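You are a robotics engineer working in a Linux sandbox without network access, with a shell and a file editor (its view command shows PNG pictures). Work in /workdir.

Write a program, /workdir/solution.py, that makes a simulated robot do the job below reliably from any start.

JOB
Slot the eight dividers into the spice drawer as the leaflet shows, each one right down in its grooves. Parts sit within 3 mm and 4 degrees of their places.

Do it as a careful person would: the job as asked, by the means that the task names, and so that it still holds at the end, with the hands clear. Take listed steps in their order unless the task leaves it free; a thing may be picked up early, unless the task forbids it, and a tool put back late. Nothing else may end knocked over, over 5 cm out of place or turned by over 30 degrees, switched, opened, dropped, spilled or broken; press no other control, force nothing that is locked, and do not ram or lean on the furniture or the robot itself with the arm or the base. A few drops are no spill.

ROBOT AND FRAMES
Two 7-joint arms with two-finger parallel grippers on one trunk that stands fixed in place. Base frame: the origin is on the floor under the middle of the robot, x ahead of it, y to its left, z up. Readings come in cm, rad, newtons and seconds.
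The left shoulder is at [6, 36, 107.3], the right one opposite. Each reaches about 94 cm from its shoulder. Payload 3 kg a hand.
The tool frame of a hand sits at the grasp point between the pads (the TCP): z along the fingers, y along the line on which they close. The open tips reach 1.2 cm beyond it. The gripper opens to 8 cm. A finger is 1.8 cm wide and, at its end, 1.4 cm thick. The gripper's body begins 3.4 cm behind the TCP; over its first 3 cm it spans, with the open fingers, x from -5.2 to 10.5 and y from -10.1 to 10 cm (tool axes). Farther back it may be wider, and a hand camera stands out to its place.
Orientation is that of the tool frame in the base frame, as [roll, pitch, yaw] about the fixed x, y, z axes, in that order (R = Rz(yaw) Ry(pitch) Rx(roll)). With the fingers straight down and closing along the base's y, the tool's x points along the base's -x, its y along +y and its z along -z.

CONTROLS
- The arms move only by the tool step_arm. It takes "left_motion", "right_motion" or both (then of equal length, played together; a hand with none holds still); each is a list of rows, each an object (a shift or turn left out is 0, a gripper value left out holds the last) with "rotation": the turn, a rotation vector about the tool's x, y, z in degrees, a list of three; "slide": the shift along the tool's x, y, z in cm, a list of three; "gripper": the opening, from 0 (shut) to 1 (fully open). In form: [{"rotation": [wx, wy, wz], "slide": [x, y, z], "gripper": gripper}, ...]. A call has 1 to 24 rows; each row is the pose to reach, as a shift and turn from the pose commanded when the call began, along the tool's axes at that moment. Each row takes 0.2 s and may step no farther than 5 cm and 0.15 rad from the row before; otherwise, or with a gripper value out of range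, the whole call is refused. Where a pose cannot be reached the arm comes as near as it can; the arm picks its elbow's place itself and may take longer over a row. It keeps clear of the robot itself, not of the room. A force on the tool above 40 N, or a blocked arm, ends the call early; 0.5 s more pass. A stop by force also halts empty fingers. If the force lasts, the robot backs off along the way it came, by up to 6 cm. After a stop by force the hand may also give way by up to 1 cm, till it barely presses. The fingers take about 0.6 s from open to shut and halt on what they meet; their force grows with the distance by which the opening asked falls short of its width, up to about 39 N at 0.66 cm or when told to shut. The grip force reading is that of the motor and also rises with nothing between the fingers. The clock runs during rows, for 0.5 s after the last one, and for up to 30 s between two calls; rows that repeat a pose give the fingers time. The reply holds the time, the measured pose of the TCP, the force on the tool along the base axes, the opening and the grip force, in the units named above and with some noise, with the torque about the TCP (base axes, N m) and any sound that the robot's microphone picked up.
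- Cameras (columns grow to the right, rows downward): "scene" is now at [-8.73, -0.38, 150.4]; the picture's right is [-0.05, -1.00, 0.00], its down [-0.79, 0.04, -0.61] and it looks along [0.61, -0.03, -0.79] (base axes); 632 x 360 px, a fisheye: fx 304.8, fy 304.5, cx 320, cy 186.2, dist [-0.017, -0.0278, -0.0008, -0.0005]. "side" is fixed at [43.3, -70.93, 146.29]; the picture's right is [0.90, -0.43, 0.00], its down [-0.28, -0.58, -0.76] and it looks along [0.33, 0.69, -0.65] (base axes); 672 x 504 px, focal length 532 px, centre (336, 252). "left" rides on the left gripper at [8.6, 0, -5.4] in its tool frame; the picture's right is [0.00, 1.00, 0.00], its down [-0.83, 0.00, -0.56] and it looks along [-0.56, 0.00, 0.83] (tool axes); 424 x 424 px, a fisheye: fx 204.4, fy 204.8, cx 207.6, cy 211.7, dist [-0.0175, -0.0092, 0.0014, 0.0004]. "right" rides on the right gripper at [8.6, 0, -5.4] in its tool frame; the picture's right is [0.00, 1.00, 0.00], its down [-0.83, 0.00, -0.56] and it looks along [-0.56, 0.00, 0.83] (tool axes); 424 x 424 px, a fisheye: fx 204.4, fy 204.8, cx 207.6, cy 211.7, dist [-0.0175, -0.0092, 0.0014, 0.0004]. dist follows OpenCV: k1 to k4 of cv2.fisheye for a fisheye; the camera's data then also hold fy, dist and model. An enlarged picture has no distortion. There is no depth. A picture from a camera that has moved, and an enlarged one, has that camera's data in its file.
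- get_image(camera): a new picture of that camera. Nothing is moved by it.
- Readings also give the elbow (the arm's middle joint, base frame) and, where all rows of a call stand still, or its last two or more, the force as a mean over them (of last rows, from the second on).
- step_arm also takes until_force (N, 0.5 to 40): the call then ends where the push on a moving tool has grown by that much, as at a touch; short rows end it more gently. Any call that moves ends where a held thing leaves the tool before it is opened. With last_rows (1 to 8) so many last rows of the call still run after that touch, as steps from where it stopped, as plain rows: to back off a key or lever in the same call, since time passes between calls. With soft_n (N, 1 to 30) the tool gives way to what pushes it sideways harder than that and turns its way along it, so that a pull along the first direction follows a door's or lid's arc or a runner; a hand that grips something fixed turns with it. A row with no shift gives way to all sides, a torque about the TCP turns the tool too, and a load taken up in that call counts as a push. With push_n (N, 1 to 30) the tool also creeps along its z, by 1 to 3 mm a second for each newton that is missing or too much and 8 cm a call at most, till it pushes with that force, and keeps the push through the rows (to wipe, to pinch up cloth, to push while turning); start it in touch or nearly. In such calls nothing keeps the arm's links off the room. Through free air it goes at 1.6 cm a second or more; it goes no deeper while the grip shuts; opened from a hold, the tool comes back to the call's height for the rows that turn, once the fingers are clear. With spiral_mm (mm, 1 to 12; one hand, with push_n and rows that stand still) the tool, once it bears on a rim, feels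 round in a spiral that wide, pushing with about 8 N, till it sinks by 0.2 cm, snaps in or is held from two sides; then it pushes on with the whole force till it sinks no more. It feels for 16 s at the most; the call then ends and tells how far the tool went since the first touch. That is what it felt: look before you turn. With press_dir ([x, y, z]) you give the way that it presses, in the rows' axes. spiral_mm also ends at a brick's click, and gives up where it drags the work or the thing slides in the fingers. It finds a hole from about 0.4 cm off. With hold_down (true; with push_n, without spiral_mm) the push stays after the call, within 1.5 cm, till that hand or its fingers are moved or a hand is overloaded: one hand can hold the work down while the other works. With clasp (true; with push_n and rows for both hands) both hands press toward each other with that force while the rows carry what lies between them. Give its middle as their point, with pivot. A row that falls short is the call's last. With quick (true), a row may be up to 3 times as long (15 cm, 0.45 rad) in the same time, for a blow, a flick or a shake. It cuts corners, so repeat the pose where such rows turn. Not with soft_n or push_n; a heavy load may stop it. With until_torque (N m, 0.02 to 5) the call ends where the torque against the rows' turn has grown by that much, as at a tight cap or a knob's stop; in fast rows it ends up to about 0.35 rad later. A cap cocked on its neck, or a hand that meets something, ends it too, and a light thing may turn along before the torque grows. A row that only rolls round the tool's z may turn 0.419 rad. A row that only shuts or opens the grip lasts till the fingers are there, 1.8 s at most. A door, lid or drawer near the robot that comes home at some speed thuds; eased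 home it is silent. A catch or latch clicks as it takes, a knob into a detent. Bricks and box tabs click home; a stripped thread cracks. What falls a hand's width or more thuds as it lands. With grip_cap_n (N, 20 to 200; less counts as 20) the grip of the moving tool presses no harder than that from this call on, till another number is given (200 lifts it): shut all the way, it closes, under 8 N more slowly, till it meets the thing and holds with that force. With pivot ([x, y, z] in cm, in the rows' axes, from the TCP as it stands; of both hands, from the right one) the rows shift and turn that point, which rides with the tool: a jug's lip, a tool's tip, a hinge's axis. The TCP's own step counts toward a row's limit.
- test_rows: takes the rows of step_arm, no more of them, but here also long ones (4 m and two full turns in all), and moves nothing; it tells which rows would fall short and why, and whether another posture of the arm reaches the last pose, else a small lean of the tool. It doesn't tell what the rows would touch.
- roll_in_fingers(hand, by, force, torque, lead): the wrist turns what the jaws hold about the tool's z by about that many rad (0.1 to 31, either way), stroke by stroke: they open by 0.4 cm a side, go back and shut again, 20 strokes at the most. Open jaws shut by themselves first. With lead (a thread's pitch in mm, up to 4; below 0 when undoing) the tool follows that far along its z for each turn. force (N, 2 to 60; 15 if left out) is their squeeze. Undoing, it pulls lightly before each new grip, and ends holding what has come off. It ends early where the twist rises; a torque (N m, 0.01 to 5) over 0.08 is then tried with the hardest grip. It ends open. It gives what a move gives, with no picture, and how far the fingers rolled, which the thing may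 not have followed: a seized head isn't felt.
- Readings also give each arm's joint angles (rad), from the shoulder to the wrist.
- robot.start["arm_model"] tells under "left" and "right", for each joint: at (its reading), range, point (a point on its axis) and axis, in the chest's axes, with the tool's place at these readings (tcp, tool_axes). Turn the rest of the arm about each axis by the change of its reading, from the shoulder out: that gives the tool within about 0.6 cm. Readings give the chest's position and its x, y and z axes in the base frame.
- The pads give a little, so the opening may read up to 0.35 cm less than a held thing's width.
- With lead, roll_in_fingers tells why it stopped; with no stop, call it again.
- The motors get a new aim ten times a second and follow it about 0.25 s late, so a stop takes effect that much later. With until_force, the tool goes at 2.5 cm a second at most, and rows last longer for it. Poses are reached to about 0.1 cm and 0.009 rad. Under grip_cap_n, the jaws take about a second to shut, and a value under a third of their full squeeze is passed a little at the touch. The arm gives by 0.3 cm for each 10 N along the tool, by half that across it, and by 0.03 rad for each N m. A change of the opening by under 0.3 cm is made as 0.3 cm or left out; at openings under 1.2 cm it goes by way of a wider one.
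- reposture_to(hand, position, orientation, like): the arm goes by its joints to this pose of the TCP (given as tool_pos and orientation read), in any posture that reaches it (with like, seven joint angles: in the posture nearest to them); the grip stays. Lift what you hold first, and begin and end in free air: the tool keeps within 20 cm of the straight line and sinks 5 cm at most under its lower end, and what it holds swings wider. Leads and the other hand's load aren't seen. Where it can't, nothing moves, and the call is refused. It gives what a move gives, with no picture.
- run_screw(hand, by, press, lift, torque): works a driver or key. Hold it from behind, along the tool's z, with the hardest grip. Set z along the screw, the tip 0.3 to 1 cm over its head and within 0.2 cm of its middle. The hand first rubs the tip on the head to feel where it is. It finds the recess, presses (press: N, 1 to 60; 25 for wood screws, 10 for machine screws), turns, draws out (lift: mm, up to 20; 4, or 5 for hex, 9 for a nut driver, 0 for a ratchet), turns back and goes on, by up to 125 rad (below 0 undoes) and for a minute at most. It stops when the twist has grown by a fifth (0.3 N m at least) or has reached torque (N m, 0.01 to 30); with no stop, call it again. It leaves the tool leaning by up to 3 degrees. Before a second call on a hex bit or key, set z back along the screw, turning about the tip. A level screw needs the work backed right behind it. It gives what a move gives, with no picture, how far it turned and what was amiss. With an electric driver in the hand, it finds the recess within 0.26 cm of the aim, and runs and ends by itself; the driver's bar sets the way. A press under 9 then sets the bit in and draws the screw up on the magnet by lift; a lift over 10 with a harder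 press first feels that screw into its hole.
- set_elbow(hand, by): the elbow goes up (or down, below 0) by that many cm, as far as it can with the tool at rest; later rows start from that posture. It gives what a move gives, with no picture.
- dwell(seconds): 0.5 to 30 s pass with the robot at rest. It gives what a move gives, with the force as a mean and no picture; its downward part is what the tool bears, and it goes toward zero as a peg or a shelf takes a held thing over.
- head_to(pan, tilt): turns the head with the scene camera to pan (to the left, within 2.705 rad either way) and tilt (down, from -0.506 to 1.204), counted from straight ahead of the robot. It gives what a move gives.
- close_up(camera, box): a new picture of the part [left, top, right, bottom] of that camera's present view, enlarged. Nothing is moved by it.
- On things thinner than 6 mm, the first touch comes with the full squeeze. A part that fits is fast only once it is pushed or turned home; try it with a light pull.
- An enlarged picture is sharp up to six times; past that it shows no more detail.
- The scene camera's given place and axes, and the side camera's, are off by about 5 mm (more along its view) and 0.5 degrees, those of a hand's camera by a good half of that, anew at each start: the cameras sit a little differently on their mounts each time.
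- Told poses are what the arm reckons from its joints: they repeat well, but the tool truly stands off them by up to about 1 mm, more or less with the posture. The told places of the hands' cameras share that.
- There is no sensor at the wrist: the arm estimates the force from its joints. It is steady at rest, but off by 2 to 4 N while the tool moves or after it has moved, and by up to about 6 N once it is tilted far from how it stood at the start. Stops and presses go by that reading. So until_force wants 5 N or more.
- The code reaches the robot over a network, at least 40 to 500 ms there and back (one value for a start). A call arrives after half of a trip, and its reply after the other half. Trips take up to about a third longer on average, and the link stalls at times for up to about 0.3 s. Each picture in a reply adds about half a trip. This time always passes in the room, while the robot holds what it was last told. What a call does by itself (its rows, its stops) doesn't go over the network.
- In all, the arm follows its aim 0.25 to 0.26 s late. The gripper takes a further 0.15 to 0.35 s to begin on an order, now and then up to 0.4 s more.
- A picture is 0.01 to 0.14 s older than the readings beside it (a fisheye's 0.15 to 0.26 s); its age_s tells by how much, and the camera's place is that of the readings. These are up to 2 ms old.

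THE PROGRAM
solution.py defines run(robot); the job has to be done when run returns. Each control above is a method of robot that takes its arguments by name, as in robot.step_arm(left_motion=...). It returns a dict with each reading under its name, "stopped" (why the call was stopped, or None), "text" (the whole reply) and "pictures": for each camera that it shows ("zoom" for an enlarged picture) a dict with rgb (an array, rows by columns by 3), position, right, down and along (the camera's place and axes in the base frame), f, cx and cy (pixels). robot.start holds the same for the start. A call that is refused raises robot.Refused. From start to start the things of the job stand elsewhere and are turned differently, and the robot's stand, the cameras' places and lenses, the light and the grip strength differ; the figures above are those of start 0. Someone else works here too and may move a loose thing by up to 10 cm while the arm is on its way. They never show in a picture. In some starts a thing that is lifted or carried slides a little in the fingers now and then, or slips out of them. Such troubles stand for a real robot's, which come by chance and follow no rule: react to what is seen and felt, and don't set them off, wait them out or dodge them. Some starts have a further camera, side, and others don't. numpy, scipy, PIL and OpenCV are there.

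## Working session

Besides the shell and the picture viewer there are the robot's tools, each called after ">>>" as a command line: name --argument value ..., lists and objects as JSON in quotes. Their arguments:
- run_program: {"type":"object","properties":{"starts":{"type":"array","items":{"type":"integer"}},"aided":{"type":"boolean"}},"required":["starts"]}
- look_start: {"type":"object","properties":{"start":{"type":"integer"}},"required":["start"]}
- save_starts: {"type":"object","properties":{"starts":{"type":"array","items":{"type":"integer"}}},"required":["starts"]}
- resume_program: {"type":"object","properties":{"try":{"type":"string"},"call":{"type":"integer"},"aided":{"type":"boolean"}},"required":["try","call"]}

Start 0 reads:
time: 0.0
left_tool_pos: [63.95, 24.44, 102.75]
left_orientation: [-3.142, 0.0, 3.141]
left_force: [0.0, 0.0, 0.0]
left_moment: [0.0, 0.0, 0.0]
left_gripper_width: 7.99
left_finger_force: 0.0
left_joint angles: [0.096, 0.169, 0.105, 1.967, -0.021, 1.005, 0.211]
left_elbow: [19.32, 33.79, 137.09]
right_tool_pos: [53.62, -21.47, 109.54]
right_orientation: [-3.142, 0.0, 3.141]
right_force: [0.0, 0.0, 0.0]
right_moment: [0.0, 0.0, 0.0]
right_gripper_width: 7.99
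right_finger_force: 0.1
right_joint angles: [0.195, -0.168, 0.096, 2.196, 0.017, 1.112, 0.283]
right_elbow: [8.61, -34.71, 139.8]
chest position: [0.0, -0.01, 107.29]
chest axes: [[1.0, 0.0, 0.0], [0.0, 1.0, 0.0], [0.0, 0.0, 1.0]]
head pan, tilt: [-0.051, 0.916]
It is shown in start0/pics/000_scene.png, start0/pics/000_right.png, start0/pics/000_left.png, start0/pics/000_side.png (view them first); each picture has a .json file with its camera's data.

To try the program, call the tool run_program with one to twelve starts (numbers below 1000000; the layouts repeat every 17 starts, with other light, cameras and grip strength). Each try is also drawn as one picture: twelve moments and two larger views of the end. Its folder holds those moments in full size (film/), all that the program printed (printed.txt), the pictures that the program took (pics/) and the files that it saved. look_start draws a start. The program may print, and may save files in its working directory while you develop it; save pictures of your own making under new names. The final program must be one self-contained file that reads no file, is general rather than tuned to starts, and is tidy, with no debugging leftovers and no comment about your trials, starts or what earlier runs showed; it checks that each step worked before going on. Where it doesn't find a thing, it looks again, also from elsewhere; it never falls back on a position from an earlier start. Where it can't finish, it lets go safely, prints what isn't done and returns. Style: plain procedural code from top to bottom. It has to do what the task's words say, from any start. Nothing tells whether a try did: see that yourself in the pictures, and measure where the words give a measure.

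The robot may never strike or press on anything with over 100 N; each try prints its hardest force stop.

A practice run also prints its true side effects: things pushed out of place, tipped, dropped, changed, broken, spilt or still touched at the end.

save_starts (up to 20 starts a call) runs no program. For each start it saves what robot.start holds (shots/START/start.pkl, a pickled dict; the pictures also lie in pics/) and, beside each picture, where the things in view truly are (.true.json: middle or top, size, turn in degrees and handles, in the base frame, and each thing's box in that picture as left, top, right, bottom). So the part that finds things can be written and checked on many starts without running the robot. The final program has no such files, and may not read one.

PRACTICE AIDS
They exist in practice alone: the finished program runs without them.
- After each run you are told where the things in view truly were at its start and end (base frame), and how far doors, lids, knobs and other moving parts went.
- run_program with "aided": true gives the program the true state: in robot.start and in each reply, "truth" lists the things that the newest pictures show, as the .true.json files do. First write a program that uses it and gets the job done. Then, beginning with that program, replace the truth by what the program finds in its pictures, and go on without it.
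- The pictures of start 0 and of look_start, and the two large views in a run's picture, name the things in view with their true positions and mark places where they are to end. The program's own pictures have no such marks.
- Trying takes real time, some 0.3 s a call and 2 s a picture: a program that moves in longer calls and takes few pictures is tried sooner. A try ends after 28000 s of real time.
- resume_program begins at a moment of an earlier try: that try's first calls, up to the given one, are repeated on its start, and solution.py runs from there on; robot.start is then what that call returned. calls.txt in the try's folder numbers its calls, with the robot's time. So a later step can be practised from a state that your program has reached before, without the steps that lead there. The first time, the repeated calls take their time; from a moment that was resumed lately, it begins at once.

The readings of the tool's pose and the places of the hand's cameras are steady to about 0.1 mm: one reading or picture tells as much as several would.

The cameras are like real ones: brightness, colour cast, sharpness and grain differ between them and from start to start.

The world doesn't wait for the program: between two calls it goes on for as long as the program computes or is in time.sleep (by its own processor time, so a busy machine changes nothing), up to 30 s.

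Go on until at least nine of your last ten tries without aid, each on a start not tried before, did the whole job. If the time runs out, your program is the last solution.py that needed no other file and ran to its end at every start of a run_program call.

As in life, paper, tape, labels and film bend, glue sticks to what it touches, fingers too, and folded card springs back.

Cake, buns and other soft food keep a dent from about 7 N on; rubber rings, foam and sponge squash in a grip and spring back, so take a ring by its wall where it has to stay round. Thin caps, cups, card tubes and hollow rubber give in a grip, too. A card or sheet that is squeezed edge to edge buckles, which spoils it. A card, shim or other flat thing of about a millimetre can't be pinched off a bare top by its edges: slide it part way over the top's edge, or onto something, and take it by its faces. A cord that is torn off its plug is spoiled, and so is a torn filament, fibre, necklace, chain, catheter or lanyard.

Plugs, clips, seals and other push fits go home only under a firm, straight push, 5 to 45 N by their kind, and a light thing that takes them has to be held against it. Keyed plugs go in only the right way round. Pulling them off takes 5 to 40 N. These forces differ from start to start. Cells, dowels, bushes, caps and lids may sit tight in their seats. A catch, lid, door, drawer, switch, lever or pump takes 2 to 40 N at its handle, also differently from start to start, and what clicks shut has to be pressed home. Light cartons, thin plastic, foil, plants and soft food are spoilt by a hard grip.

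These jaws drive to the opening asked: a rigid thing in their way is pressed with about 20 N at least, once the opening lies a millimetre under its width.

```bash
cd /workdir; ls -laR . | head -50; for f in start0/pics/*.json; do echo $f; cat $f; echo; done; nproc; free -g; python3 -c "import cv2,numpy,scipy;print(cv2.__version__,numpy.__version__,scipy.__version__)"
```

```text
.:
total 16
drwxr-xr-x  4 agent agent 4096 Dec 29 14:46 .
drwxr-xr-x 22 root  root  4096 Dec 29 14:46 ..
drwxr-xr-x  2 agent agent 4096 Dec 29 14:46 pics
drwxr-xr-x  3 agent agent 4096 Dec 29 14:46 start0

./pics:
total 8
drwxr-xr-x 2 agent agent 4096 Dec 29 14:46 .
drwxr-xr-x 4 agent agent 4096 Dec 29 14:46 ..

./start0:
total 12
drwxr-xr-x 3 agent agent 4096 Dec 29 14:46 .
drwxr-xr-x 4 agent agent 4096 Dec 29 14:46 ..
drwxr-xr-x 2 agent agent 4096 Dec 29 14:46 pics

./start0/pics:
total 1424
drwxr-xr-x 2 agent agent   4096 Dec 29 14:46 .
drwxr-xr-x 3 agent agent   4096 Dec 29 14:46 ..
-rw-r--r-- 1 agent agent    269 Jan  1  1970 000_left.json
-rw-r--r-- 1 agent agent 267424 Jan  1  1970 000_left.png
-rw-r--r-- 1 agent agent    269 Jan  1  1970 000_right.json
-rw-r--r-- 1 agent agent 289718 Jan  1  1970 000_right.png
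-rw-r--r-- 1 agent agent    274 Jan  1  1970 000_scene.json
-rw-r--r-- 1 agent agent 356727 Jan  1  1970 000_scene.png
-rw-r--r-- 1 agent agent    194 Jan  1  1970 000_side.json
-rw-r--r-- 1 agent agent 511660 Jan  1  1970 000_side.png
start0/pics/000_left.json
{"position": [55.39, 24.43, 108.2], "right": [0.0002, 1.0, 0.0006], "down": [0.8272, -0.0005, 0.5618], "along": [0.5618, 0.0004, -0.8272], "f": 204.4, "cx": 207.6, "cy": 211.7, "fy": 204.8, "dist": [-0.0175, -0.0092, 0.0014, 0.0004], "model": "fisheye", "age_s": 0.167}
start0/pics/000_right.json
{"position": [44.98, -21.59, 114.92], "right": [0.0006, 1.0, 0.0003], "down": [0.8275, -0.0006, 0.5615], "along": [0.5615, -0.0, -0.8275], "f": 204.4, "cx": 207.6, "cy": 211.7, "fy": 204.8, "dist": [-0.0175, -0.0092, 0.0014, 0.0004], "model": "fisheye", "age_s": 0.222}
start0/pics/000_scene.json
{"position": [-8.73, -0.38, 150.4], "right": [-0.0499, -0.9988, 0.0], "down": [-0.7923, 0.0396, -0.6089], "along": [0.6081, -0.0304, -0.7933], "f": 304.8, "cx": 320.0, "cy": 186.2, "fy": 304.5, "dist": [-0.017, -0.0278, -0.0008, -0.0005], "model": "fisheye", "age_s": 0.207}
start0/pics/000_side.json
{"position": [43.3, -70.93, 146.29], "right": [0.904, -0.4274, 0.0], "down": [-0.2765, -0.5849, -0.7625], "along": [0.3259, 0.6894, -0.647], "f": 531.5, "cx": 336.0, "cy": 252.0, "age_s": 0.045}
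2
               total        used        free      shared  buff/cache   available
Mem:               3           0           3           0           0           3
Swap:              0           0           0
4.12.0 2.3.5 1.16.1
```

View /workdir/start0/pics/000_scene.png

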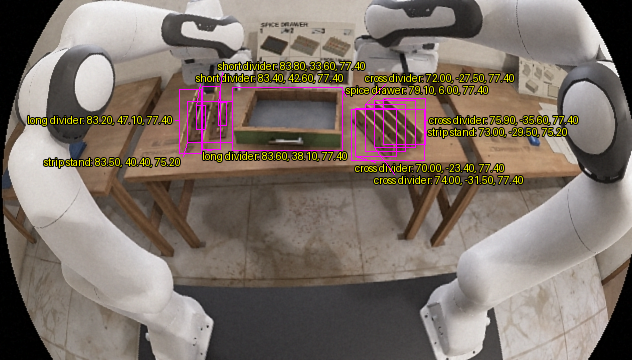

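View /workdir/start0/pics/000_right.png

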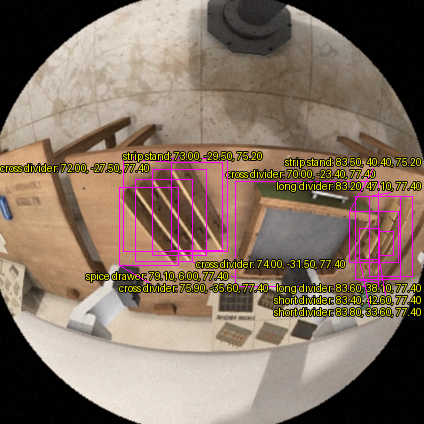

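View /workdir/start0/pics/000_left.png

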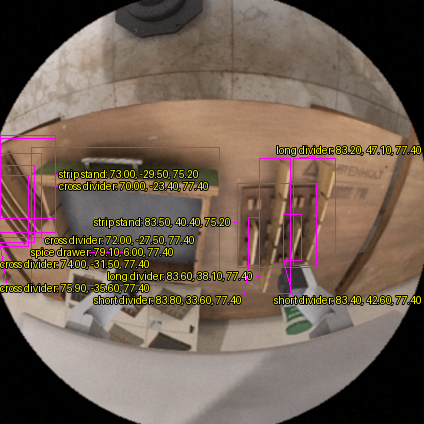

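View /workdir/start0/pics/000_side.png

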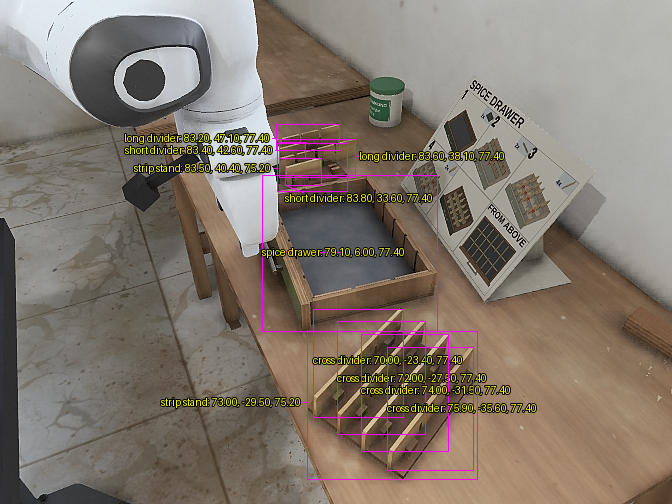

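>>> save_starts --starts '[0,1,2,3,4,5,6,7,8,9,10,11,12,13,14,15,16]'

```text
shots/0: start.pkl, pics/000_scene.true.json, pics/000_right.true.json, pics/000_left.true.json, pics/000_side.true.json
shots/1: start.pkl, pics/000_scene.true.json, pics/000_right.true.json, pics/000_left.true.json, pics/000_side.true.json
shots/2: start.pkl, pics/000_scene.true.json, pics/000_right.true.json, pics/000_left.true.json, pics/000_side.true.json
shots/3: start.pkl, pics/000_scene.true.json, pics/000_right.true.json, pics/000_left.true.json, pics/000_side.true.json
shots/4: start.pkl, pics/000_scene.true.json, pics/000_right.true.json, pics/000_left.true.json, pics/000_side.true.json
shots/5: start.pkl, pics/000_scene.true.json, pics/000_right.true.json, pics/000_left.true.json, pics/000_side.true.json
shots/6: start.pkl, pics/000_scene.true.json, pics/000_right.true.json, pics/000_left.true.json, pics/000_side.true.json
shots/7: start.pkl, pics/000_scene.true.json, pics/000_right.true.json, pics/000_left.true.json, pics/000_side.true.json
shots/8: start.pkl, pics/000_scene.true.json, pics/000_right.true.json, pics/000_left.true.json, pics/000_side.true.json
shots/9: start.pkl, pics/000_scene.true.json, pics/000_right.true.json, pics/000_left.true.json, pics/000_side.true.json
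shots/10: start.pkl, pics/000_scene.true.json, pics/000_right.true.json, pics/000_left.true.json, pics/000_side.true.json
shots/11: start.pkl, pics/000_scene.true.json, pics/000_right.true.json, pics/000_left.true.json, pics/000_side.true.json
shots/12: start.pkl, pics/000_scene.true.json, pics/000_right.true.json, pics/000_left.true.json, pics/000_side.true.json
shots/13: start.pkl, pics/000_scene.true.json, pics/000_right.true.json, pics/000_left.true.json, pics/000_side.true.json
shots/14: start.pkl, pics/000_scene.true.json, pics/000_right.true.json, pics/000_left.true.json, pics/000_side.true.json
shots/15: start.pkl, pics/000_scene.true.json, pics/000_right.true.json, pics/000_left.true.json, pics/000_side.true.json
shots/16: start.pkl, pics/000_scene.true.json, pics/000_right.true.json, pics/000_left.true.json, pics/000_side.true.json
```

```bash
cd /workdir; ls shots/0 shots/0/pics; cat shots/0/pics/000_scene.true.json; echo; python3 -c "
import pickle
d=pickle.load(open('shots/0/start.pkl','rb'))
for k,v in d.items():
    if k=='pictures':
        for c,p in v.items():
            print(c,{a:(b.shape if a=='rgb' else b) for a,b in p.items()})
    else: print(k,repr(v))
"
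```

```text
shots/0:
pics
start.pkl

shots/0/pics:
000_left.json
000_left.png
000_left.true.json
000_right.json
000_right.png
000_right.true.json
000_scene.json
000_scene.png
000_scene.true.json
000_side.json
000_side.png
000_side.true.json
{"time_s": 0.0, "things": [{"name": "spice drawer", "centre": [79.1, 6.0, 77.4], "size": [37.6, 28.6, 6.8], "yaw": -97.0, "tilt": 0, "foot_top_z": [74.0, 80.8], "box": [232, 87, 342, 150]}, {"name": "long divider", "centre": [83.2, 47.1, 77.4], "size": [33.9, 0.6, 5.0], "yaw": 3.0, "tilt": 0, "foot_top_z": [74.9, 79.9], "box": [179, 89, 201, 153]}, {"name": "long divider", "centre": [83.6, 38.1, 77.4], "size": [33.9, 0.6, 5.0], "yaw": 3.0, "tilt": 0, "foot_top_z": [74.9, 79.9], "box": [202, 86, 220, 149]}, {"name": "cross divider", "centre": [70.0, -23.4, 77.4], "size": [23.1, 0.6, 5.0], "yaw": 26.0, "tilt": 0, "foot_top_z": [74.9, 79.9], "box": [355, 108, 396, 156]}, {"name": "cross divider", "centre": [72.0, -27.5, 77.4], "size": [23.1, 0.6, 5.0], "yaw": 26.0, "tilt": 0, "foot_top_z": [74.9, 79.9], "box": [365, 104, 405, 151]}, {"name": "cross divider", "centre": [74.0, -31.5, 77.4], "size": [23.1, 0.6, 5.0], "yaw": 26.0, "tilt": 0, "foot_top_z": [74.9, 79.9], "box": [374, 100, 415, 147]}, {"name": "cross divider", "centre": [75.9, -35.6, 77.4], "size": [23.1, 0.6, 5.0], "yaw": 26.0, "tilt": 0, "foot_top_z": [74.9, 79.9], "box": [383, 98, 425, 144]}, {"name": "short divider", "centre": [83.4, 42.6, 77.4], "size": [9.3, 0.6, 5.0], "yaw": 3.0, "tilt": 0, "foot_top_z": [74.9, 79.9], "box": [196, 105, 205, 129]}, {"name": "short divider", "centre": [83.8, 33.6, 77.4], "size": [9.3, 0.6, 5.0], "yaw": 3.0, "tilt": 0, "foot_top_z": [74.9, 79.9], "box": [218, 102, 226, 125]}, {"name": "strip stand", "centre": [83.5, 40.4, 75.2], "size": [17.9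, 22.0, 2.5], "yaw": -87.0, "tilt": 0, "foot_top_z": [74.0, 76.5], "box": [187, 101, 232, 142]}, {"name": "strip stand", "centre": [73.0, -29.5, 75.2], "size": [17.9, 22.0, 2.5], "yaw": -64.0, "tilt": 0, "foot_top_z": [74.0, 76.5], "box": [351, 109, 424, 160]}]}
stopped None
text 'time: 0.0\nleft_tool_pos: [63.95, 24.44, 102.75]\nleft_orientation: [-3.142, 0.0, 3.141]\nleft_force: [0.0, 0.0, 0.0]\nleft_moment: [0.0, 0.0, 0.0]\nleft_gripper_width: 7.99\nleft_finger_force: 0.0\nleft_joint angles: [0.096, 0.169, 0.105, 1.967, -0.021, 1.005, 0.211]\nleft_elbow: [19.32, 33.79, 137.09]\nright_tool_pos: [53.62, -21.47, 109.54]\nright_orientation: [-3.142, 0.0, 3.141]\nright_force: [0.0, 0.0, 0.0]\nright_moment: [0.0, 0.0, 0.0]\nright_gripper_width: 7.99\nright_finger_force: 0.1\nright_joint angles: [0.195, -0.168, 0.096, 2.196, 0.017, 1.112, 0.283]\nright_elbow: [8.61, -34.71, 139.8]\nchest position: [0.0, -0.01, 107.29]\nchest axes: [[1.0, 0.0, 0.0], [0.0, 1.0, 0.0], [0.0, 0.0, 1.0]]\nhead pan, tilt: [-0.051, 0.916]'
time 0.0
left_tool_pos [63.95, 24.44, 102.75]
left_orientation [-3.142, 0.0, 3.141]
left_force [0.0, 0.0, 0.0]
left_moment [0.0, 0.0, 0.0]
left_gripper_width 7.99
left_finger_force 0.0
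left_joint angles [0.096, 0.169, 0.105, 1.967, -0.021, 1.005, 0.211]
left_elbow [19.32, 33.79, 137.09]
right_tool_pos [53.62, -21.47, 109.54]
right_orientation [-3.142, 0.0, 3.141]
right_force [0.0, 0.0, 0.0]
right_moment [0.0, 0.0, 0.0]
right_gripper_width 7.99
right_finger_force 0.1
right_joint angles [0.195, -0.168, 0.096, 2.196, 0.017, 1.112, 0.283]
right_elbow [8.61, -34.71, 139.8]
chest position [0.0, -0.01, 107.29]
chest axes [[1.0, 0.0, 0.0], [0.0, 1.0, 0.0], [0.0, 0.0, 1.0]]
head pan, tilt [-0.051, 0.916]
scene {'position': array([ -8.73,  -0.38, 150.4 ]), 'right': array([-0.0499, -0.9988,  0.    ]), 'down': array([-0.7923,  0.0396, -0.6089]), 'along': array([ 0.6081, -0.0304, -0.7933]), 'f': 304.8, 'cx': 320.0, 'cy': 186.2, 'fy': 304.5, 'dist': array([-0.017 , -0.0278, -0.0008, -0.0005]), 'model': 'fisheye', 'age_s': 0.207, 'rgb': (360, 632, 3)}
right {'position': array([ 44.98, -21.59, 114.92]), 'right': array([6.e-04, 1.e+00, 3.e-04]), 'down': array([ 8.275e-01, -6.000e-04,  5.615e-01]), 'along': array([ 0.5615, -0.    , -0.8275]), 'f': 204.4, 'cx': 207.6, 'cy': 211.7, 'fy': 204.8, 'dist': array([-0.0175, -0.0092,  0.0014,  0.0004]), 'model': 'fisheye', 'age_s': 0.222, 'rgb': (424, 424, 3)}
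left {'position': array([ 55.39,  24.43, 108.2 ]), 'right': array([2.e-04, 1.e+00, 6.e-04]), 'down': array([ 8.272e-01, -5.000e-04,  5.618e-01]), 'along': array([ 5.618e-01,  4.000e-04, -8.272e-01]), 'f': 204.4, 'cx': 207.6, 'cy': 211.7, 'fy': 204.8, 'dist': array([-0.0175, -0.0092,  0.0014,  0.0004]), 'model': 'fisheye', 'age_s': 0.167, 'rgb': (424, 424, 3)}
side {'position': array([ 43.3 , -70.93, 146.29]), 'right': array([ 0.904 , -0.4274,  0.    ]), 'down': array([-0.2765, -0.5849, -0.7625]), 'along': array([ 0.3259,  0.6894, -0.647 ]), 'f': 531.5, 'cx': 336.0, 'cy': 252.0, 'age_s': 0.045, 'rgb': (504, 672, 3)}
arm_model {'left': {'at': [0.09634, 0.1693, 0.10542, 1.96786, -0.02112, 1.00566, 0.21136], 'range': [[-2.86234, 2.86234], [-1.72788, 1.72788], [-2.86234, 2.86234], [0.10472, 3.03687], [-2.86234, 2.86234], [-0.57596, 3.12414], [-3.64774, 2.07694]], 'point': [[6.0, 36.0, 0.0], [6.0, 36.0, 0.0], [11.3, 35.49, 31.15], [19.26, 33.85, 29.77], [55.33, 26.28, 16.16], [55.33, 26.28, 16.16], [63.93, 24.44, 5.46]], 'axis': [[0.0, 0.0, -1.0], [0.0961, 0.9954, 0.0], [-0.1677, 0.0162, -0.9857], [0.1988, 0.9799, -0.0177], [-0.8257, 0.1772, 0.5356], [0.2099, 0.9777, 0.0001], [0.0, -0.0001, 1.0]], 'slides': [False, False, False, False, False, False, False], 'tcp': [63.93, 24.44, -4.54], 'tool_axes': [[-1.0, 0.0002, 0.0], [0.0002, 1.0, 0.0001], [0.0, 0.0001, -1.0]]}, 'right': {'at': [0.196, -0.16738, 0.09529, 2.1958, 0.01798, 1.11265, 0.28257], 'range': [[-2.86234, 2.86234], [-1.72788, 1.72788], [-2.86234, 2.86234], [0.10472, 3.03687], [-2.86234, 2.86234], [-0.57596, 3.12414], [-3.64774, 2.07694]], 'point': [[6.0, -36.0, 0.0], [6.0, -36.0, 0.0], [0.83, -37.03, 31.16], [8.62, -34.68, 32.53], [45.16, -23.93, 22.94], [45.16, -23.93, 22.94], [53.61, -21.48, 12.23]], 'axis': [[0.0,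 0.0, 1.0], [-0.1948, 0.9808, 0.0], [-0.1635, -0.0325, 0.986], [-0.286, 0.9581, -0.0159], [0.8613, 0.2498, -0.4424], [-0.2783, 0.9605, 0.0003], [-0.0002, 0.0002, -1.0]], 'slides': [False, False, False, False, False, False, False], 'tcp': [53.61, -21.48, 2.23], 'tool_axes': [[-1.0, 0.0006, 0.0002], [0.0006, 1.0, 0.0002], [-0.0002, 0.0002, -1.0]]}}
```

```bash
cd /workdir; python3 -c "
import pickle,json,glob
import numpy as np
for s in range(17):
    d=pickle.load(open(f'shots/{s}/start.pkl','rb'))
    th={}
    for f in glob.glob(f'shots/{s}/pics/*.true.json'):
        for t in json.load(open(f))['things']:
            th[(t['name'],tuple(t['centre']))]=t
    print('START',s,d['left_tool_pos'],d['right_tool_pos'],d['left_orientation'],d['head pan, tilt'],d['chest position'],list(d['pictures']), d['pictures']['scene']['position'])
    for k in sorted(th):
        t=th[k]; print('   ',t['name'],t['centre'],t['size'],t['yaw'],t['foot_top_z'], {a:b for a,b in t.items() if a not in ('name','centre','size','yaw','tilt','foot_top_z','box')})
"
```

```text
START 0 [63.95, 24.44, 102.75] [53.62, -21.47, 109.54] [-3.142, 0.0, 3.141] [-0.051, 0.916] [0.0, -0.01, 107.29] ['scene', 'right', 'left', 'side'] [ -8.73  -0.38 150.4 ]
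    cross divider [70.0, -23.4, 77.4] [23.1, 0.6, 5.0] 26.0 [74.9, 79.9] {}
    cross divider [72.0, -27.5, 77.4] [23.1, 0.6, 5.0] 26.0 [74.9, 79.9] {}
    cross divider [74.0, -31.5, 77.4] [23.1, 0.6, 5.0] 26.0 [74.9, 79.9] {}
    cross divider [75.9, -35.6, 77.4] [23.1, 0.6, 5.0] 26.0 [74.9, 79.9] {}
    long divider [83.2, 47.1, 77.4] [33.9, 0.6, 5.0] 3.0 [74.9, 79.9] {}
    long divider [83.6, 38.1, 77.4] [33.9, 0.6, 5.0] 3.0 [74.9, 79.9] {}
    short divider [83.4, 42.6, 77.4] [9.3, 0.6, 5.0] 3.0 [74.9, 79.9] {}
    short divider [83.8, 33.6, 77.4] [9.3, 0.6, 5.0] 3.0 [74.9, 79.9] {}
    spice drawer [79.1, 6.0, 77.4] [37.6, 28.6, 6.8] -97.0 [74.0, 80.8] {}
    strip stand [73.0, -29.5, 75.2] [17.9, 22.0, 2.5] -64.0 [74.0, 76.5] {}
    strip stand [83.5, 40.4, 75.2] [17.9, 22.0, 2.5] -87.0 [74.0, 76.5] {}
START 1 [60.76, 25.1, 103.9] [53.66, -19.59, 99.46] [-3.142, 0.0, 3.141] [-0.164, 0.618] [-0.01, -0.01, 107.29] ['scene', 'right', 'left', 'side'] [ -7.45  -1.48 152.93]
    cross divider [71.7, -22.9, 77.4] [23.1, 0.6, 5.0] 32.0 [74.9, 79.9] {}
    cross divider [74.2, -26.7, 77.4] [23.1, 0.6, 5.0] 32.0 [74.9, 79.9] {}
    cross divider [76.6, -30.5, 77.4] [23.1, 0.6, 5.0] 32.0 [74.9, 79.9] {}
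    cross divider [79.0, -34.3, 77.4] [23.1, 0.6, 5.0] 32.0 [74.9, 79.9] {}
    long divider [81.3, 45.6, 77.4] [33.9, 0.6, 5.0] 2.0 [74.9, 79.9] {}
    long divider [81.6, 36.6, 77.4] [33.9, 0.6, 5.0] 2.0 [74.9, 79.9] {}
    short divider [81.4, 41.1, 77.4] [9.3, 0.6, 5.0] 2.0 [74.9, 79.9] {}
    short divider [81.7, 32.1, 77.4] [9.3, 0.6, 5.0] 2.0 [74.9, 79.9] {}
    spice drawer [79.3, 7.4, 77.4] [37.6, 28.6, 6.8] -93.0 [74.0, 80.8] {}
    strip stand [75.4, -28.6, 75.2] [17.9, 22.0, 2.5] -58.0 [74.0, 76.5] {}
    strip stand [81.5, 38.8, 75.2] [17.9, 22.0, 2.5] -88.0 [74.0, 76.5] {}
START 2 [52.56, 32.82, 102.24] [64.02, -13.63, 100.56] [-3.141, -0.002, 3.14] [-0.278, 0.92] [0.01, -0.0, 107.3] ['scene', 'right', 'left', 'side'] [ -9.04  -2.1  150.37]
    cross divider [83.6, -16.1, 77.4] [23.1, 0.6, 5.0] 13.0 [74.9, 79.9] {}
    cross divider [84.6, -20.5, 77.4] [23.1, 0.6, 5.0] 13.0 [74.9, 79.9] {}
    cross divider [85.6, -24.9, 77.4] [23.1, 0.6, 5.0] 13.0 [74.9, 79.9] {}
    cross divider [86.6, -29.3, 77.4] [23.1, 0.6, 5.0] 13.0 [74.9, 79.9] {}
    long divider [74.5, 41.0, 77.4] [33.9, 0.6, 5.0] -1.0 [74.9, 79.9] {}
    long divider [74.7, 50.0, 77.4] [33.9, 0.6, 5.0] -1.0 [74.9, 79.9] {}
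    short divider [74.5, 36.5, 77.4] [9.3, 0.6, 5.0] -1.0 [74.9, 79.9] {}
    short divider [74.6, 45.5, 77.4] [9.3, 0.6, 5.0] -1.0 [74.9, 79.9] {}
    spice drawer [75.1, 10.9, 77.4] [37.6, 28.6, 6.8] 92.0 [74.0, 80.8] {}
    strip stand [74.6, 43.3, 75.2] [17.9, 22.0, 2.5] -91.0 [74.0, 76.5] {}
    strip stand [85.1, -22.7, 75.2] [17.9, 22.0, 2.5] -77.0 [74.0, 76.5] {}
START 3 [34.84, 66.49, 103.05] [62.73, -19.92, 108.18] [3.142, 0.0, -3.142] [0.222, 0.894] [-0.01, 0.02, 107.3] ['scene', 'right', 'left', 'side'] [ -8.78   1.72 150.57]
    cross divider [73.7, -33.4, 77.4] [23.1, 0.6, 5.0] -10.0 [74.9, 79.9] {}
    cross divider [74.4, -29.0, 77.4] [23.1, 0.6, 5.0] -10.0 [74.9, 79.9] {}
    cross divider [75.2, -24.6, 77.4] [23.1, 0.6, 5.0] -10.0 [74.9, 79.9] {}
    cross divider [75.9, -20.1, 77.4] [23.1, 0.6, 5.0] -10.0 [74.9, 79.9] {}
    long divider [76.5, 39.1, 77.4] [33.9, 0.6, 5.0] -11.0 [74.9, 79.9] {}
    long divider [78.2, 47.9, 77.4] [33.9, 0.6, 5.0] -11.0 [74.9, 79.9] {}
    short divider [75.7, 34.7, 77.4] [9.3, 0.6, 5.0] -11.0 [74.9, 79.9] {}
    short divider [77.4, 43.5, 77.4] [9.3, 0.6, 5.0] -11.0 [74.9, 79.9] {}
    spice drawer [75.1, 6.3, 77.4] [37.6, 28.6, 6.8] -90.0 [74.0, 80.8] {}
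    strip stand [74.8, -26.8, 75.2] [17.9, 22.0, 2.5] -100.0 [74.0, 76.5] {}
START 4 [59.07, 19.49, 107.24] [65.83, -22.01, 101.72] [3.141, -0.002, -3.14] [-0.012, 0.579] [0.01, -0.0, 107.31] ['scene', 'right', 'left', 'side'] [-7.2100e+00 -1.2000e-01  1.5326e+02]
    cross divider [82.6, -28.0, 77.4] [23.1, 0.6, 5.0] 24.0 [74.9, 79.9] {}
    cross divider [84.5, -32.1, 77.4] [23.1, 0.6, 5.0] 24.0 [74.9, 79.9] {}
    cross divider [86.3, -36.2, 77.4] [23.1, 0.6, 5.0] 24.0 [74.9, 79.9] {}
    cross divider [88.1, -40.3, 77.4] [23.1, 0.6, 5.0] 24.0 [74.9, 79.9] {}
    long divider [85.2, 42.3, 77.4] [33.9, 0.6, 5.0] 3.0 [74.9, 79.9] {}
    long divider [85.7, 33.3, 77.4] [33.9, 0.6, 5.0] 3.0 [74.9, 79.9] {}
    short divider [85.4, 37.8, 77.4] [9.3, 0.6, 5.0] 3.0 [74.9, 79.9] {}
    short divider [85.9, 28.8, 77.4] [9.3, 0.6, 5.0] 3.0 [74.9, 79.9] {}
    spice drawer [74.0, 3.4, 77.4] [37.6, 28.6, 6.8] -87.0 [74.0, 80.8] {}
    strip stand [85.4, -34.1, 75.2] [17.9, 22.0, 2.5] -66.0 [74.0, 76.5] {}
    strip stand [85.5, 35.6, 75.2] [17.9, 22.0, 2.5] -87.0 [74.0, 76.5] {}
START 5 [58.62, 33.2, 107.4] [51.06, -23.62, 108.91] [3.139, -0.002, 3.138] [0.297, 0.787] [-0.0, -0.02, 107.3] ['scene', 'right', 'left', 'side'] [ -8.39   2.44 151.44]
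    cross divider [82.1, -34.1, 77.4] [23.1, 0.6, 5.0] -15.0 [74.9, 79.9] {}
    cross divider [83.3, -29.7, 77.4] [23.1, 0.6, 5.0] -15.0 [74.9, 79.9] {}
    cross divider [84.4, -25.4, 77.4] [23.1, 0.6, 5.0] -15.0 [74.9, 79.9] {}
    cross divider [85.5, -21.0, 77.4] [23.1, 0.6, 5.0] -15.0 [74.9, 79.9] {}
    long divider [76.4, 45.9, 77.4] [33.9, 0.6, 5.0] 15.0 [74.9, 79.9] {}
    long divider [78.8, 37.3, 77.4] [33.9, 0.6, 5.0] 15.0 [74.9, 79.9] {}
    short divider [77.6, 41.6, 77.4] [9.3, 0.6, 5.0] 15.0 [74.9, 79.9] {}
    short divider [79.9, 32.9, 77.4] [9.3, 0.6, 5.0] 15.0 [74.9, 79.9] {}
    spice drawer [75.6, 6.7, 77.4] [37.6, 28.6, 6.8] -93.0 [74.0, 80.8] {}
    strip stand [78.2, 39.4, 75.2] [17.9, 22.0, 2.5] -75.0 [74.0, 76.5] {}
START 6 [54.97, 17.47, 101.82] [48.92, -24.07, 105.73] [-3.142, 0.0, 3.141] [-0.173, 0.709] [0.02, 0.02, 107.3] ['scene', 'right', 'left', 'side'] [ -7.8   -1.51 152.11]
    cross divider [77.7, -25.7, 77.4] [23.1, 0.6, 5.0] 9.0 [74.9, 79.9] {}
    cross divider [78.4, -30.2, 77.4] [23.1, 0.6, 5.0] 9.0 [74.9, 79.9] {}
    cross divider [79.0, -34.6, 77.4] [23.1, 0.6, 5.0] 9.0 [74.9, 79.9] {}
    cross divider [79.7, -39.1, 77.4] [23.1, 0.6, 5.0] 9.0 [74.9, 79.9] {}
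    long divider [80.5, 31.7, 77.4] [33.9, 0.6, 5.0] -2.0 [74.9, 79.9] {}
    long divider [80.8, 40.7, 77.4] [33.9, 0.6, 5.0] -2.0 [74.9, 79.9] {}
    short divider [80.3, 27.2, 77.4] [9.3, 0.6, 5.0] -2.0 [74.9, 79.9] {}
    short divider [80.6, 36.2, 77.4] [9.3, 0.6, 5.0] -2.0 [74.9, 79.9] {}
    spice drawer [84.4, 1.6, 77.4] [37.6, 28.6, 6.8] -80.0 [74.0, 80.8] {}
    strip stand [78.7, -32.4, 75.2] [17.9, 22.0, 2.5] -81.0 [74.0, 76.5] {}
    strip stand [80.6, 34.0, 75.2] [17.9, 22.0, 2.5] -92.0 [74.0, 76.5] {}
START 7 [51.85, 27.68, 105.29] [47.05, -21.4, 110.25] [3.141, 0.0, 3.141] [-0.272, 0.867] [-0.0, 0.01, 107.29] ['scene', 'right', 'left', 'side'] [ -8.73  -2.14 150.78]
    cross divider [82.5, -22.4, 77.4] [23.1, 0.6, 5.0] 5.0 [74.9, 79.9] {}
    cross divider [82.9, -26.8, 77.4] [23.1, 0.6, 5.0] 5.0 [74.9, 79.9] {}
    cross divider [83.3, -31.3, 77.4] [23.1, 0.6, 5.0] 5.0 [74.9, 79.9] {}
    cross divider [83.7, -35.8, 77.4] [23.1, 0.6, 5.0] 5.0 [74.9, 79.9] {}
    long divider [80.0, 41.3, 77.4] [33.9, 0.6, 5.0] -2.0 [74.9, 79.9] {}
    long divider [80.3, 50.3, 77.4] [33.9, 0.6, 5.0] -2.0 [74.9, 79.9] {}
    short divider [79.9, 36.8, 77.4] [9.3, 0.6, 5.0] -2.0 [74.9, 79.9] {}
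    short divider [80.2, 45.8, 77.4] [9.3, 0.6, 5.0] -2.0 [74.9, 79.9] {}
    spice drawer [79.4, 7.1, 77.4] [37.6, 28.6, 6.8] -78.0 [74.0, 80.8] {}
    strip stand [80.1, 43.5, 75.2] [17.9, 22.0, 2.5] -92.0 [74.0, 76.5] {}
START 8 [60.94, 28.08, 99.85] [53.68, -13.01, 101.78] [3.141, 0.0, 3.141] [0.204, 0.538] [-0.01, 0.03, 107.31] ['scene', 'right', 'left', 'side'] [ -7.27   1.89 153.66]
    cross divider [75.8, -22.6, 77.4] [23.1, 0.6, 5.0] 11.0 [74.9, 79.9] {}
    cross divider [76.7, -27.0, 77.4] [23.1, 0.6, 5.0] 11.0 [74.9, 79.9] {}
    cross divider [77.6, -31.4, 77.4] [23.1, 0.6, 5.0] 11.0 [74.9, 79.9] {}
    cross divider [78.4, -35.8, 77.4] [23.1, 0.6, 5.0] 11.0 [74.9, 79.9] {}
    long divider [76.1, 49.9, 77.4] [33.9, 0.6, 5.0] 3.0 [74.9, 79.9] {}
    long divider [76.5, 40.9, 77.4] [33.9, 0.6, 5.0] 3.0 [74.9, 79.9] {}
    short divider [76.3, 45.4, 77.4] [9.3, 0.6, 5.0] 3.0 [74.9, 79.9] {}
    short divider [76.7, 36.4, 77.4] [9.3, 0.6, 5.0] 3.0 [74.9, 79.9] {}
    spice drawer [73.9, 8.2, 77.4] [37.6, 28.6, 6.8] -89.0 [74.0, 80.8] {}
    strip stand [76.4, 43.2, 75.2] [17.9, 22.0, 2.5] -87.0 [74.0, 76.5] {}
    strip stand [77.1, -29.2, 75.2] [17.9, 22.0, 2.5] -79.0 [74.0, 76.5] {}
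START 9 [58.21, 34.6, 99.63] [62.25, -19.34, 105.93] [-3.141, 0.0, 3.14] [-0.037, 0.63] [0.01, -0.0, 107.31] ['scene', 'right', 'left', 'side'] [ -7.38  -0.34 152.81]
    cross divider [76.5, -37.4, 77.4] [23.1, 0.6, 5.0] -8.0 [74.9, 79.9] {}
    cross divider [77.2, -32.9, 77.4] [23.1, 0.6, 5.0] -8.0 [74.9, 79.9] {}
    cross divider [77.8, -28.5, 77.4] [23.1, 0.6, 5.0] -8.0 [74.9, 79.9] {}
    cross divider [78.4, -24.0, 77.4] [23.1, 0.6, 5.0] -8.0 [74.9, 79.9] {}
    long divider [79.9, 41.6, 77.4] [33.9, 0.6, 5.0] -1.0 [74.9, 79.9] {}
    long divider [80.2, 50.6, 77.4] [33.9, 0.6, 5.0] -1.0 [74.9, 79.9] {}
    short divider [79.8, 37.1, 77.4] [9.3, 0.6, 5.0] -1.0 [74.9, 79.9] {}
    short divider [80.1, 46.1, 77.4] [9.3, 0.6, 5.0] -1.0 [74.9, 79.9] {}
    spice drawer [77.7, 6.3, 77.4] [37.6, 28.6, 6.8] -100.0 [74.0, 80.8] {}
    strip stand [77.5, -30.7, 75.2] [17.9, 22.0, 2.5] -98.0 [74.0, 76.5] {}
    strip stand [80.0, 43.9, 75.2] [17.9, 22.0, 2.5] -91.0 [74.0, 76.5] {}
START 10 [58.07, 22.84, 107.23] [36.95, -64.38, 102.51] [-3.141, 0.0, -3.141] [0.005, 0.627] [0.01, -0.01, 107.32] ['scene', 'right', 'left', 'side'] [-7.3600e+00  6.0000e-02  1.5284e+02]
    cross divider [84.7, -41.1, 77.4] [23.1, 0.6, 5.0] 0.0 [74.9, 79.9] {}
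    cross divider [84.7, -36.6, 77.4] [23.1, 0.6, 5.0] 0.0 [74.9, 79.9] {}
    cross divider [84.7, -32.1, 77.4] [23.1, 0.6, 5.0] 0.0 [74.9, 79.9] {}
    cross divider [84.7, -27.6, 77.4] [23.1, 0.6, 5.0] 0.0 [74.9, 79.9] {}
    long divider [76.8, 45.2, 77.4] [33.9, 0.6, 5.0] 21.0 [74.9, 79.9] {}
    long divider [80.0, 36.8, 77.4] [33.9, 0.6, 5.0] 21.0 [74.9, 79.9] {}
    short divider [78.4, 41.0, 77.4] [9.3, 0.6, 5.0] 21.0 [74.9, 79.9] {}
    short divider [81.6, 32.6, 77.4] [9.3, 0.6, 5.0] 21.0 [74.9, 79.9] {}
    spice drawer [77.4, 3.8, 77.4] [37.6, 28.6, 6.8] -86.0 [74.0, 80.8] {}
    strip stand [79.2, 38.9, 75.2] [17.9, 22.0, 2.5] -69.0 [74.0, 76.5] {}
START 11 [50.88, 13.86, 107.83] [55.4, -24.51, 103.7] [3.141, 0.002, 3.142] [0.326, 0.967] [0.0, 0.0, 107.29] ['scene', 'right', 'left', 'side'] [ -9.42   2.36 150.02]
    cross divider [69.4, -34.3, 77.4] [23.1, 0.6, 5.0] 25.0 [74.9, 79.9] {}
    cross divider [71.3, -38.4, 77.4] [23.1, 0.6, 5.0] 25.0 [74.9, 79.9] {}
    cross divider [73.2, -42.5, 77.4] [23.1, 0.6, 5.0] 25.0 [74.9, 79.9] {}
    cross divider [75.2, -46.5, 77.4] [23.1, 0.6, 5.0] 25.0 [74.9, 79.9] {}
    long divider [76.1, 40.5, 77.4] [33.9, 0.6, 5.0] 12.0 [74.9, 79.9] {}
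    long divider [78.0, 31.7, 77.4] [33.9, 0.6, 5.0] 12.0 [74.9, 79.9] {}
    short divider [77.0, 36.1, 77.4] [9.3, 0.6, 5.0] 12.0 [74.9, 79.9] {}
    short divider [79.0, 27.3, 77.4] [9.3, 0.6, 5.0] 12.0 [74.9, 79.9] {}
    spice drawer [74.5, -1.4, 77.4] [37.6, 28.6, 6.8] -96.0 [74.0, 80.8] {}
    strip stand [72.3, -40.4, 75.2] [17.9, 22.0, 2.5] -65.0 [74.0, 76.5] {}
START 12 [58.39, 31.47, 101.08] [39.39, -61.47, 103.46] [-3.141, 0.0, 3.141] [0.22, 0.838] [-0.02, 0.02, 107.3] ['scene', 'right', 'left', 'side'] [ -8.48   1.77 151.01]
    cross divider [77.3, -29.1, 77.4] [23.1, 0.6, 5.0] -22.0 [74.9, 79.9] {}
    cross divider [79.0, -24.9, 77.4] [23.1, 0.6, 5.0] -22.0 [74.9, 79.9] {}
    cross divider [80.7, -20.7, 77.4] [23.1, 0.6, 5.0] -22.0 [74.9, 79.9] {}
    cross divider [82.3, -16.5, 77.4] [23.1, 0.6, 5.0] -22.0 [74.9, 79.9] {}
    long divider [81.7, 49.0, 77.4] [33.9, 0.6, 5.0] 11.0 [74.9, 79.9] {}
    long divider [83.5, 40.1, 77.4] [33.9, 0.6, 5.0] 11.0 [74.9, 79.9] {}
    short divider [82.6, 44.6, 77.4] [9.3, 0.6, 5.0] 11.0 [74.9, 79.9] {}
    short divider [84.3, 35.7, 77.4] [9.3, 0.6, 5.0] 11.0 [74.9, 79.9] {}
    spice drawer [79.7, 10.9, 77.4] [37.6, 28.6, 6.8] -91.0 [74.0, 80.8] {}
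    strip stand [83.0, 42.4, 75.2] [17.9, 22.0, 2.5] -79.0 [74.0, 76.5] {}
START 13 [59.21, 23.99, 109.26] [50.86, -15.9, 107.7] [3.141, -0.002, 3.14] [0.157, 0.771] [0.01, 0.01, 107.28] ['scene', 'right', 'left', 'side'] [ -8.06   1.32 151.57]
    cross divider [79.7, -26.5, 77.4] [23.1, 0.6, 5.0] 10.0 [74.9, 79.9] {}
    cross divider [80.5, -30.9, 77.4] [23.1, 0.6, 5.0] 10.0 [74.9, 79.9] {}
    cross divider [81.2, -35.4, 77.4] [23.1, 0.6, 5.0] 10.0 [74.9, 79.9] {}
    cross divider [82.0, -39.8, 77.4] [23.1, 0.6, 5.0] 10.0 [74.9, 79.9] {}
    long divider [70.1, 43.6, 77.4] [33.9, 0.6, 5.0] 16.0 [74.9, 79.9] {}
    long divider [72.6, 35.0, 77.4] [33.9, 0.6, 5.0] 16.0 [74.9, 79.9] {}
    short divider [71.4, 39.3, 77.4] [9.3, 0.6, 5.0] 16.0 [74.9, 79.9] {}
    short divider [73.9, 30.6, 77.4] [9.3, 0.6, 5.0] 16.0 [74.9, 79.9] {}
    spice drawer [75.3, 3.3, 77.4] [37.6, 28.6, 6.8] -97.0 [74.0, 80.8] {}
    strip stand [72.0, 37.1, 75.2] [17.9, 22.0, 2.5] -74.0 [74.0, 76.5] {}
START 14 [59.61, 31.23, 108.03] [57.53, -25.49, 104.57] [3.142, 0.0, 3.142] [0.281, 0.768] [0.01, -0.02, 107.3] ['scene', 'right', 'left', 'side'] [ -8.26   2.35 151.61]
    cross divider [66.7, -39.3, 77.4] [23.1, 0.6, 5.0] -24.0 [74.9, 79.9] {}
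    cross divider [68.5, -35.2, 77.4] [23.1, 0.6, 5.0] -24.0 [74.9, 79.9] {}
    cross divider [70.3, -31.1, 77.4] [23.1, 0.6, 5.0] -24.0 [74.9, 79.9] {}
    cross divider [72.1, -26.9, 77.4] [23.1, 0.6, 5.0] -24.0 [74.9, 79.9] {}
    long divider [71.2, 45.6, 77.4] [33.9, 0.6, 5.0] 5.0 [74.9, 79.9] {}
    long divider [72.0, 36.6, 77.4] [33.9, 0.6, 5.0] 5.0 [74.9, 79.9] {}
    short divider [71.6, 41.1, 77.4] [9.3, 0.6, 5.0] 5.0 [74.9, 79.9] {}
    short divider [72.4, 32.1, 77.4] [9.3, 0.6, 5.0] 5.0 [74.9, 79.9] {}
    spice drawer [76.5, 2.6, 77.4] [37.6, 28.6, 6.8] -84.0 [74.0, 80.8] {}
    strip stand [69.4, -33.1, 75.2] [17.9, 22.0, 2.5] -114.0 [74.0, 76.5] {}
    strip stand [71.8, 38.9, 75.2] [17.9, 22.0, 2.5] -85.0 [74.0, 76.5] {}
START 15 [62.46, 24.72, 103.09] [56.29, -26.37, 110.34] [3.141, 0.0, -3.141] [-0.333, 0.654] [0.0, 0.01, 107.28] ['scene', 'right', 'left', 'side'] [ -7.95  -2.92 152.59]
    cross divider [72.7, -46.0, 77.4] [23.1, 0.6, 5.0] -19.0 [74.9, 79.9] {}
    cross divider [74.2, -41.7, 77.4] [23.1, 0.6, 5.0] -19.0 [74.9, 79.9] {}
    cross divider [75.7, -37.5, 77.4] [23.1, 0.6, 5.0] -19.0 [74.9, 79.9] {}
    cross divider [77.2, -33.3, 77.4] [23.1, 0.6, 5.0] -19.0 [74.9, 79.9] {}
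    long divider [77.8, 33.0, 77.4] [33.9, 0.6, 5.0] 13.0 [74.9, 79.9] {}
    long divider [79.8, 24.2, 77.4] [33.9, 0.6, 5.0] 13.0 [74.9, 79.9] {}
    short divider [78.8, 28.6, 77.4] [9.3, 0.6, 5.0] 13.0 [74.9, 79.9] {}
    short divider [80.8, 19.8, 77.4] [9.3, 0.6, 5.0] 13.0 [74.9, 79.9] {}
    spice drawer [80.3, -5.1, 77.4] [37.6, 28.6, 6.8] -169.0 [74.0, 80.8] {}
    strip stand [74.9, -39.6, 75.2] [17.9, 22.0, 2.5] -109.0 [74.0, 76.5] {}
    strip stand [79.3, 26.4, 75.2] [17.9, 22.0, 2.5] -77.0 [74.0, 76.5] {}
START 16 [35.4, 65.96, 104.55] [53.62, -24.45, 100.08] [-3.141, 0.0, -3.142] [-0.126, 0.761] [0.01, -0.0, 107.31] ['scene', 'right', 'left', 'side'] [ -7.94  -1.07 151.64]
    cross divider [65.9, -34.5, 77.4] [23.1, 0.6, 5.0] -7.0 [74.9, 79.9] {}
    cross divider [66.4, -30.0, 77.4] [23.1, 0.6, 5.0] -7.0 [74.9, 79.9] {}
    cross divider [66.9, -25.6, 77.4] [23.1, 0.6, 5.0] -7.0 [74.9, 79.9] {}
    cross divider [67.4, -21.1, 77.4] [23.1, 0.6, 5.0] -7.0 [74.9, 79.9] {}
    long divider [83.4, 36.0, 77.4] [33.9, 0.6, 5.0] -2.0 [74.9, 79.9] {}
    long divider [83.6, 45.0, 77.4] [33.9, 0.6, 5.0] -2.0 [74.9, 79.9] {}
    short divider [83.2, 31.5, 77.4] [9.3, 0.6, 5.0] -2.0 [74.9, 79.9] {}
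    short divider [83.5, 40.5, 77.4] [9.3, 0.6, 5.0] -2.0 [74.9, 79.9] {}
    spice drawer [75.5, 6.1, 77.4] [37.6, 28.6, 6.8] -92.0 [74.0, 80.8] {}
    strip stand [66.6, -27.8, 75.2] [17.9, 22.0, 2.5] -97.0 [74.0, 76.5] {}
```

```bash
cd /workdir; mkdir -p view; python3 -c "
import pickle,cv2
import numpy as np
ims=[]
for s in range(17):
    d=pickle.load(open(f'shots/{s}/start.pkl','rb'))
    im=d['pictures']['scene']['rgb'][:,:,::-1].copy()
    im=cv2.resize(im,(632,360))
    cv2.putText(im,str(s),(10,30),0,1,(0,0,255),2)
    ims.append(im)
ims.append(ims[0]*0)
for k in range(2):
    rows=[np.hstack(ims[k*9+3*i:k*9+3*i+3]) for i in range(3)]
    cv2.imwrite(f'view/scenes{k}.png',np.vstack(rows))
"
```

```text
(no output)
```

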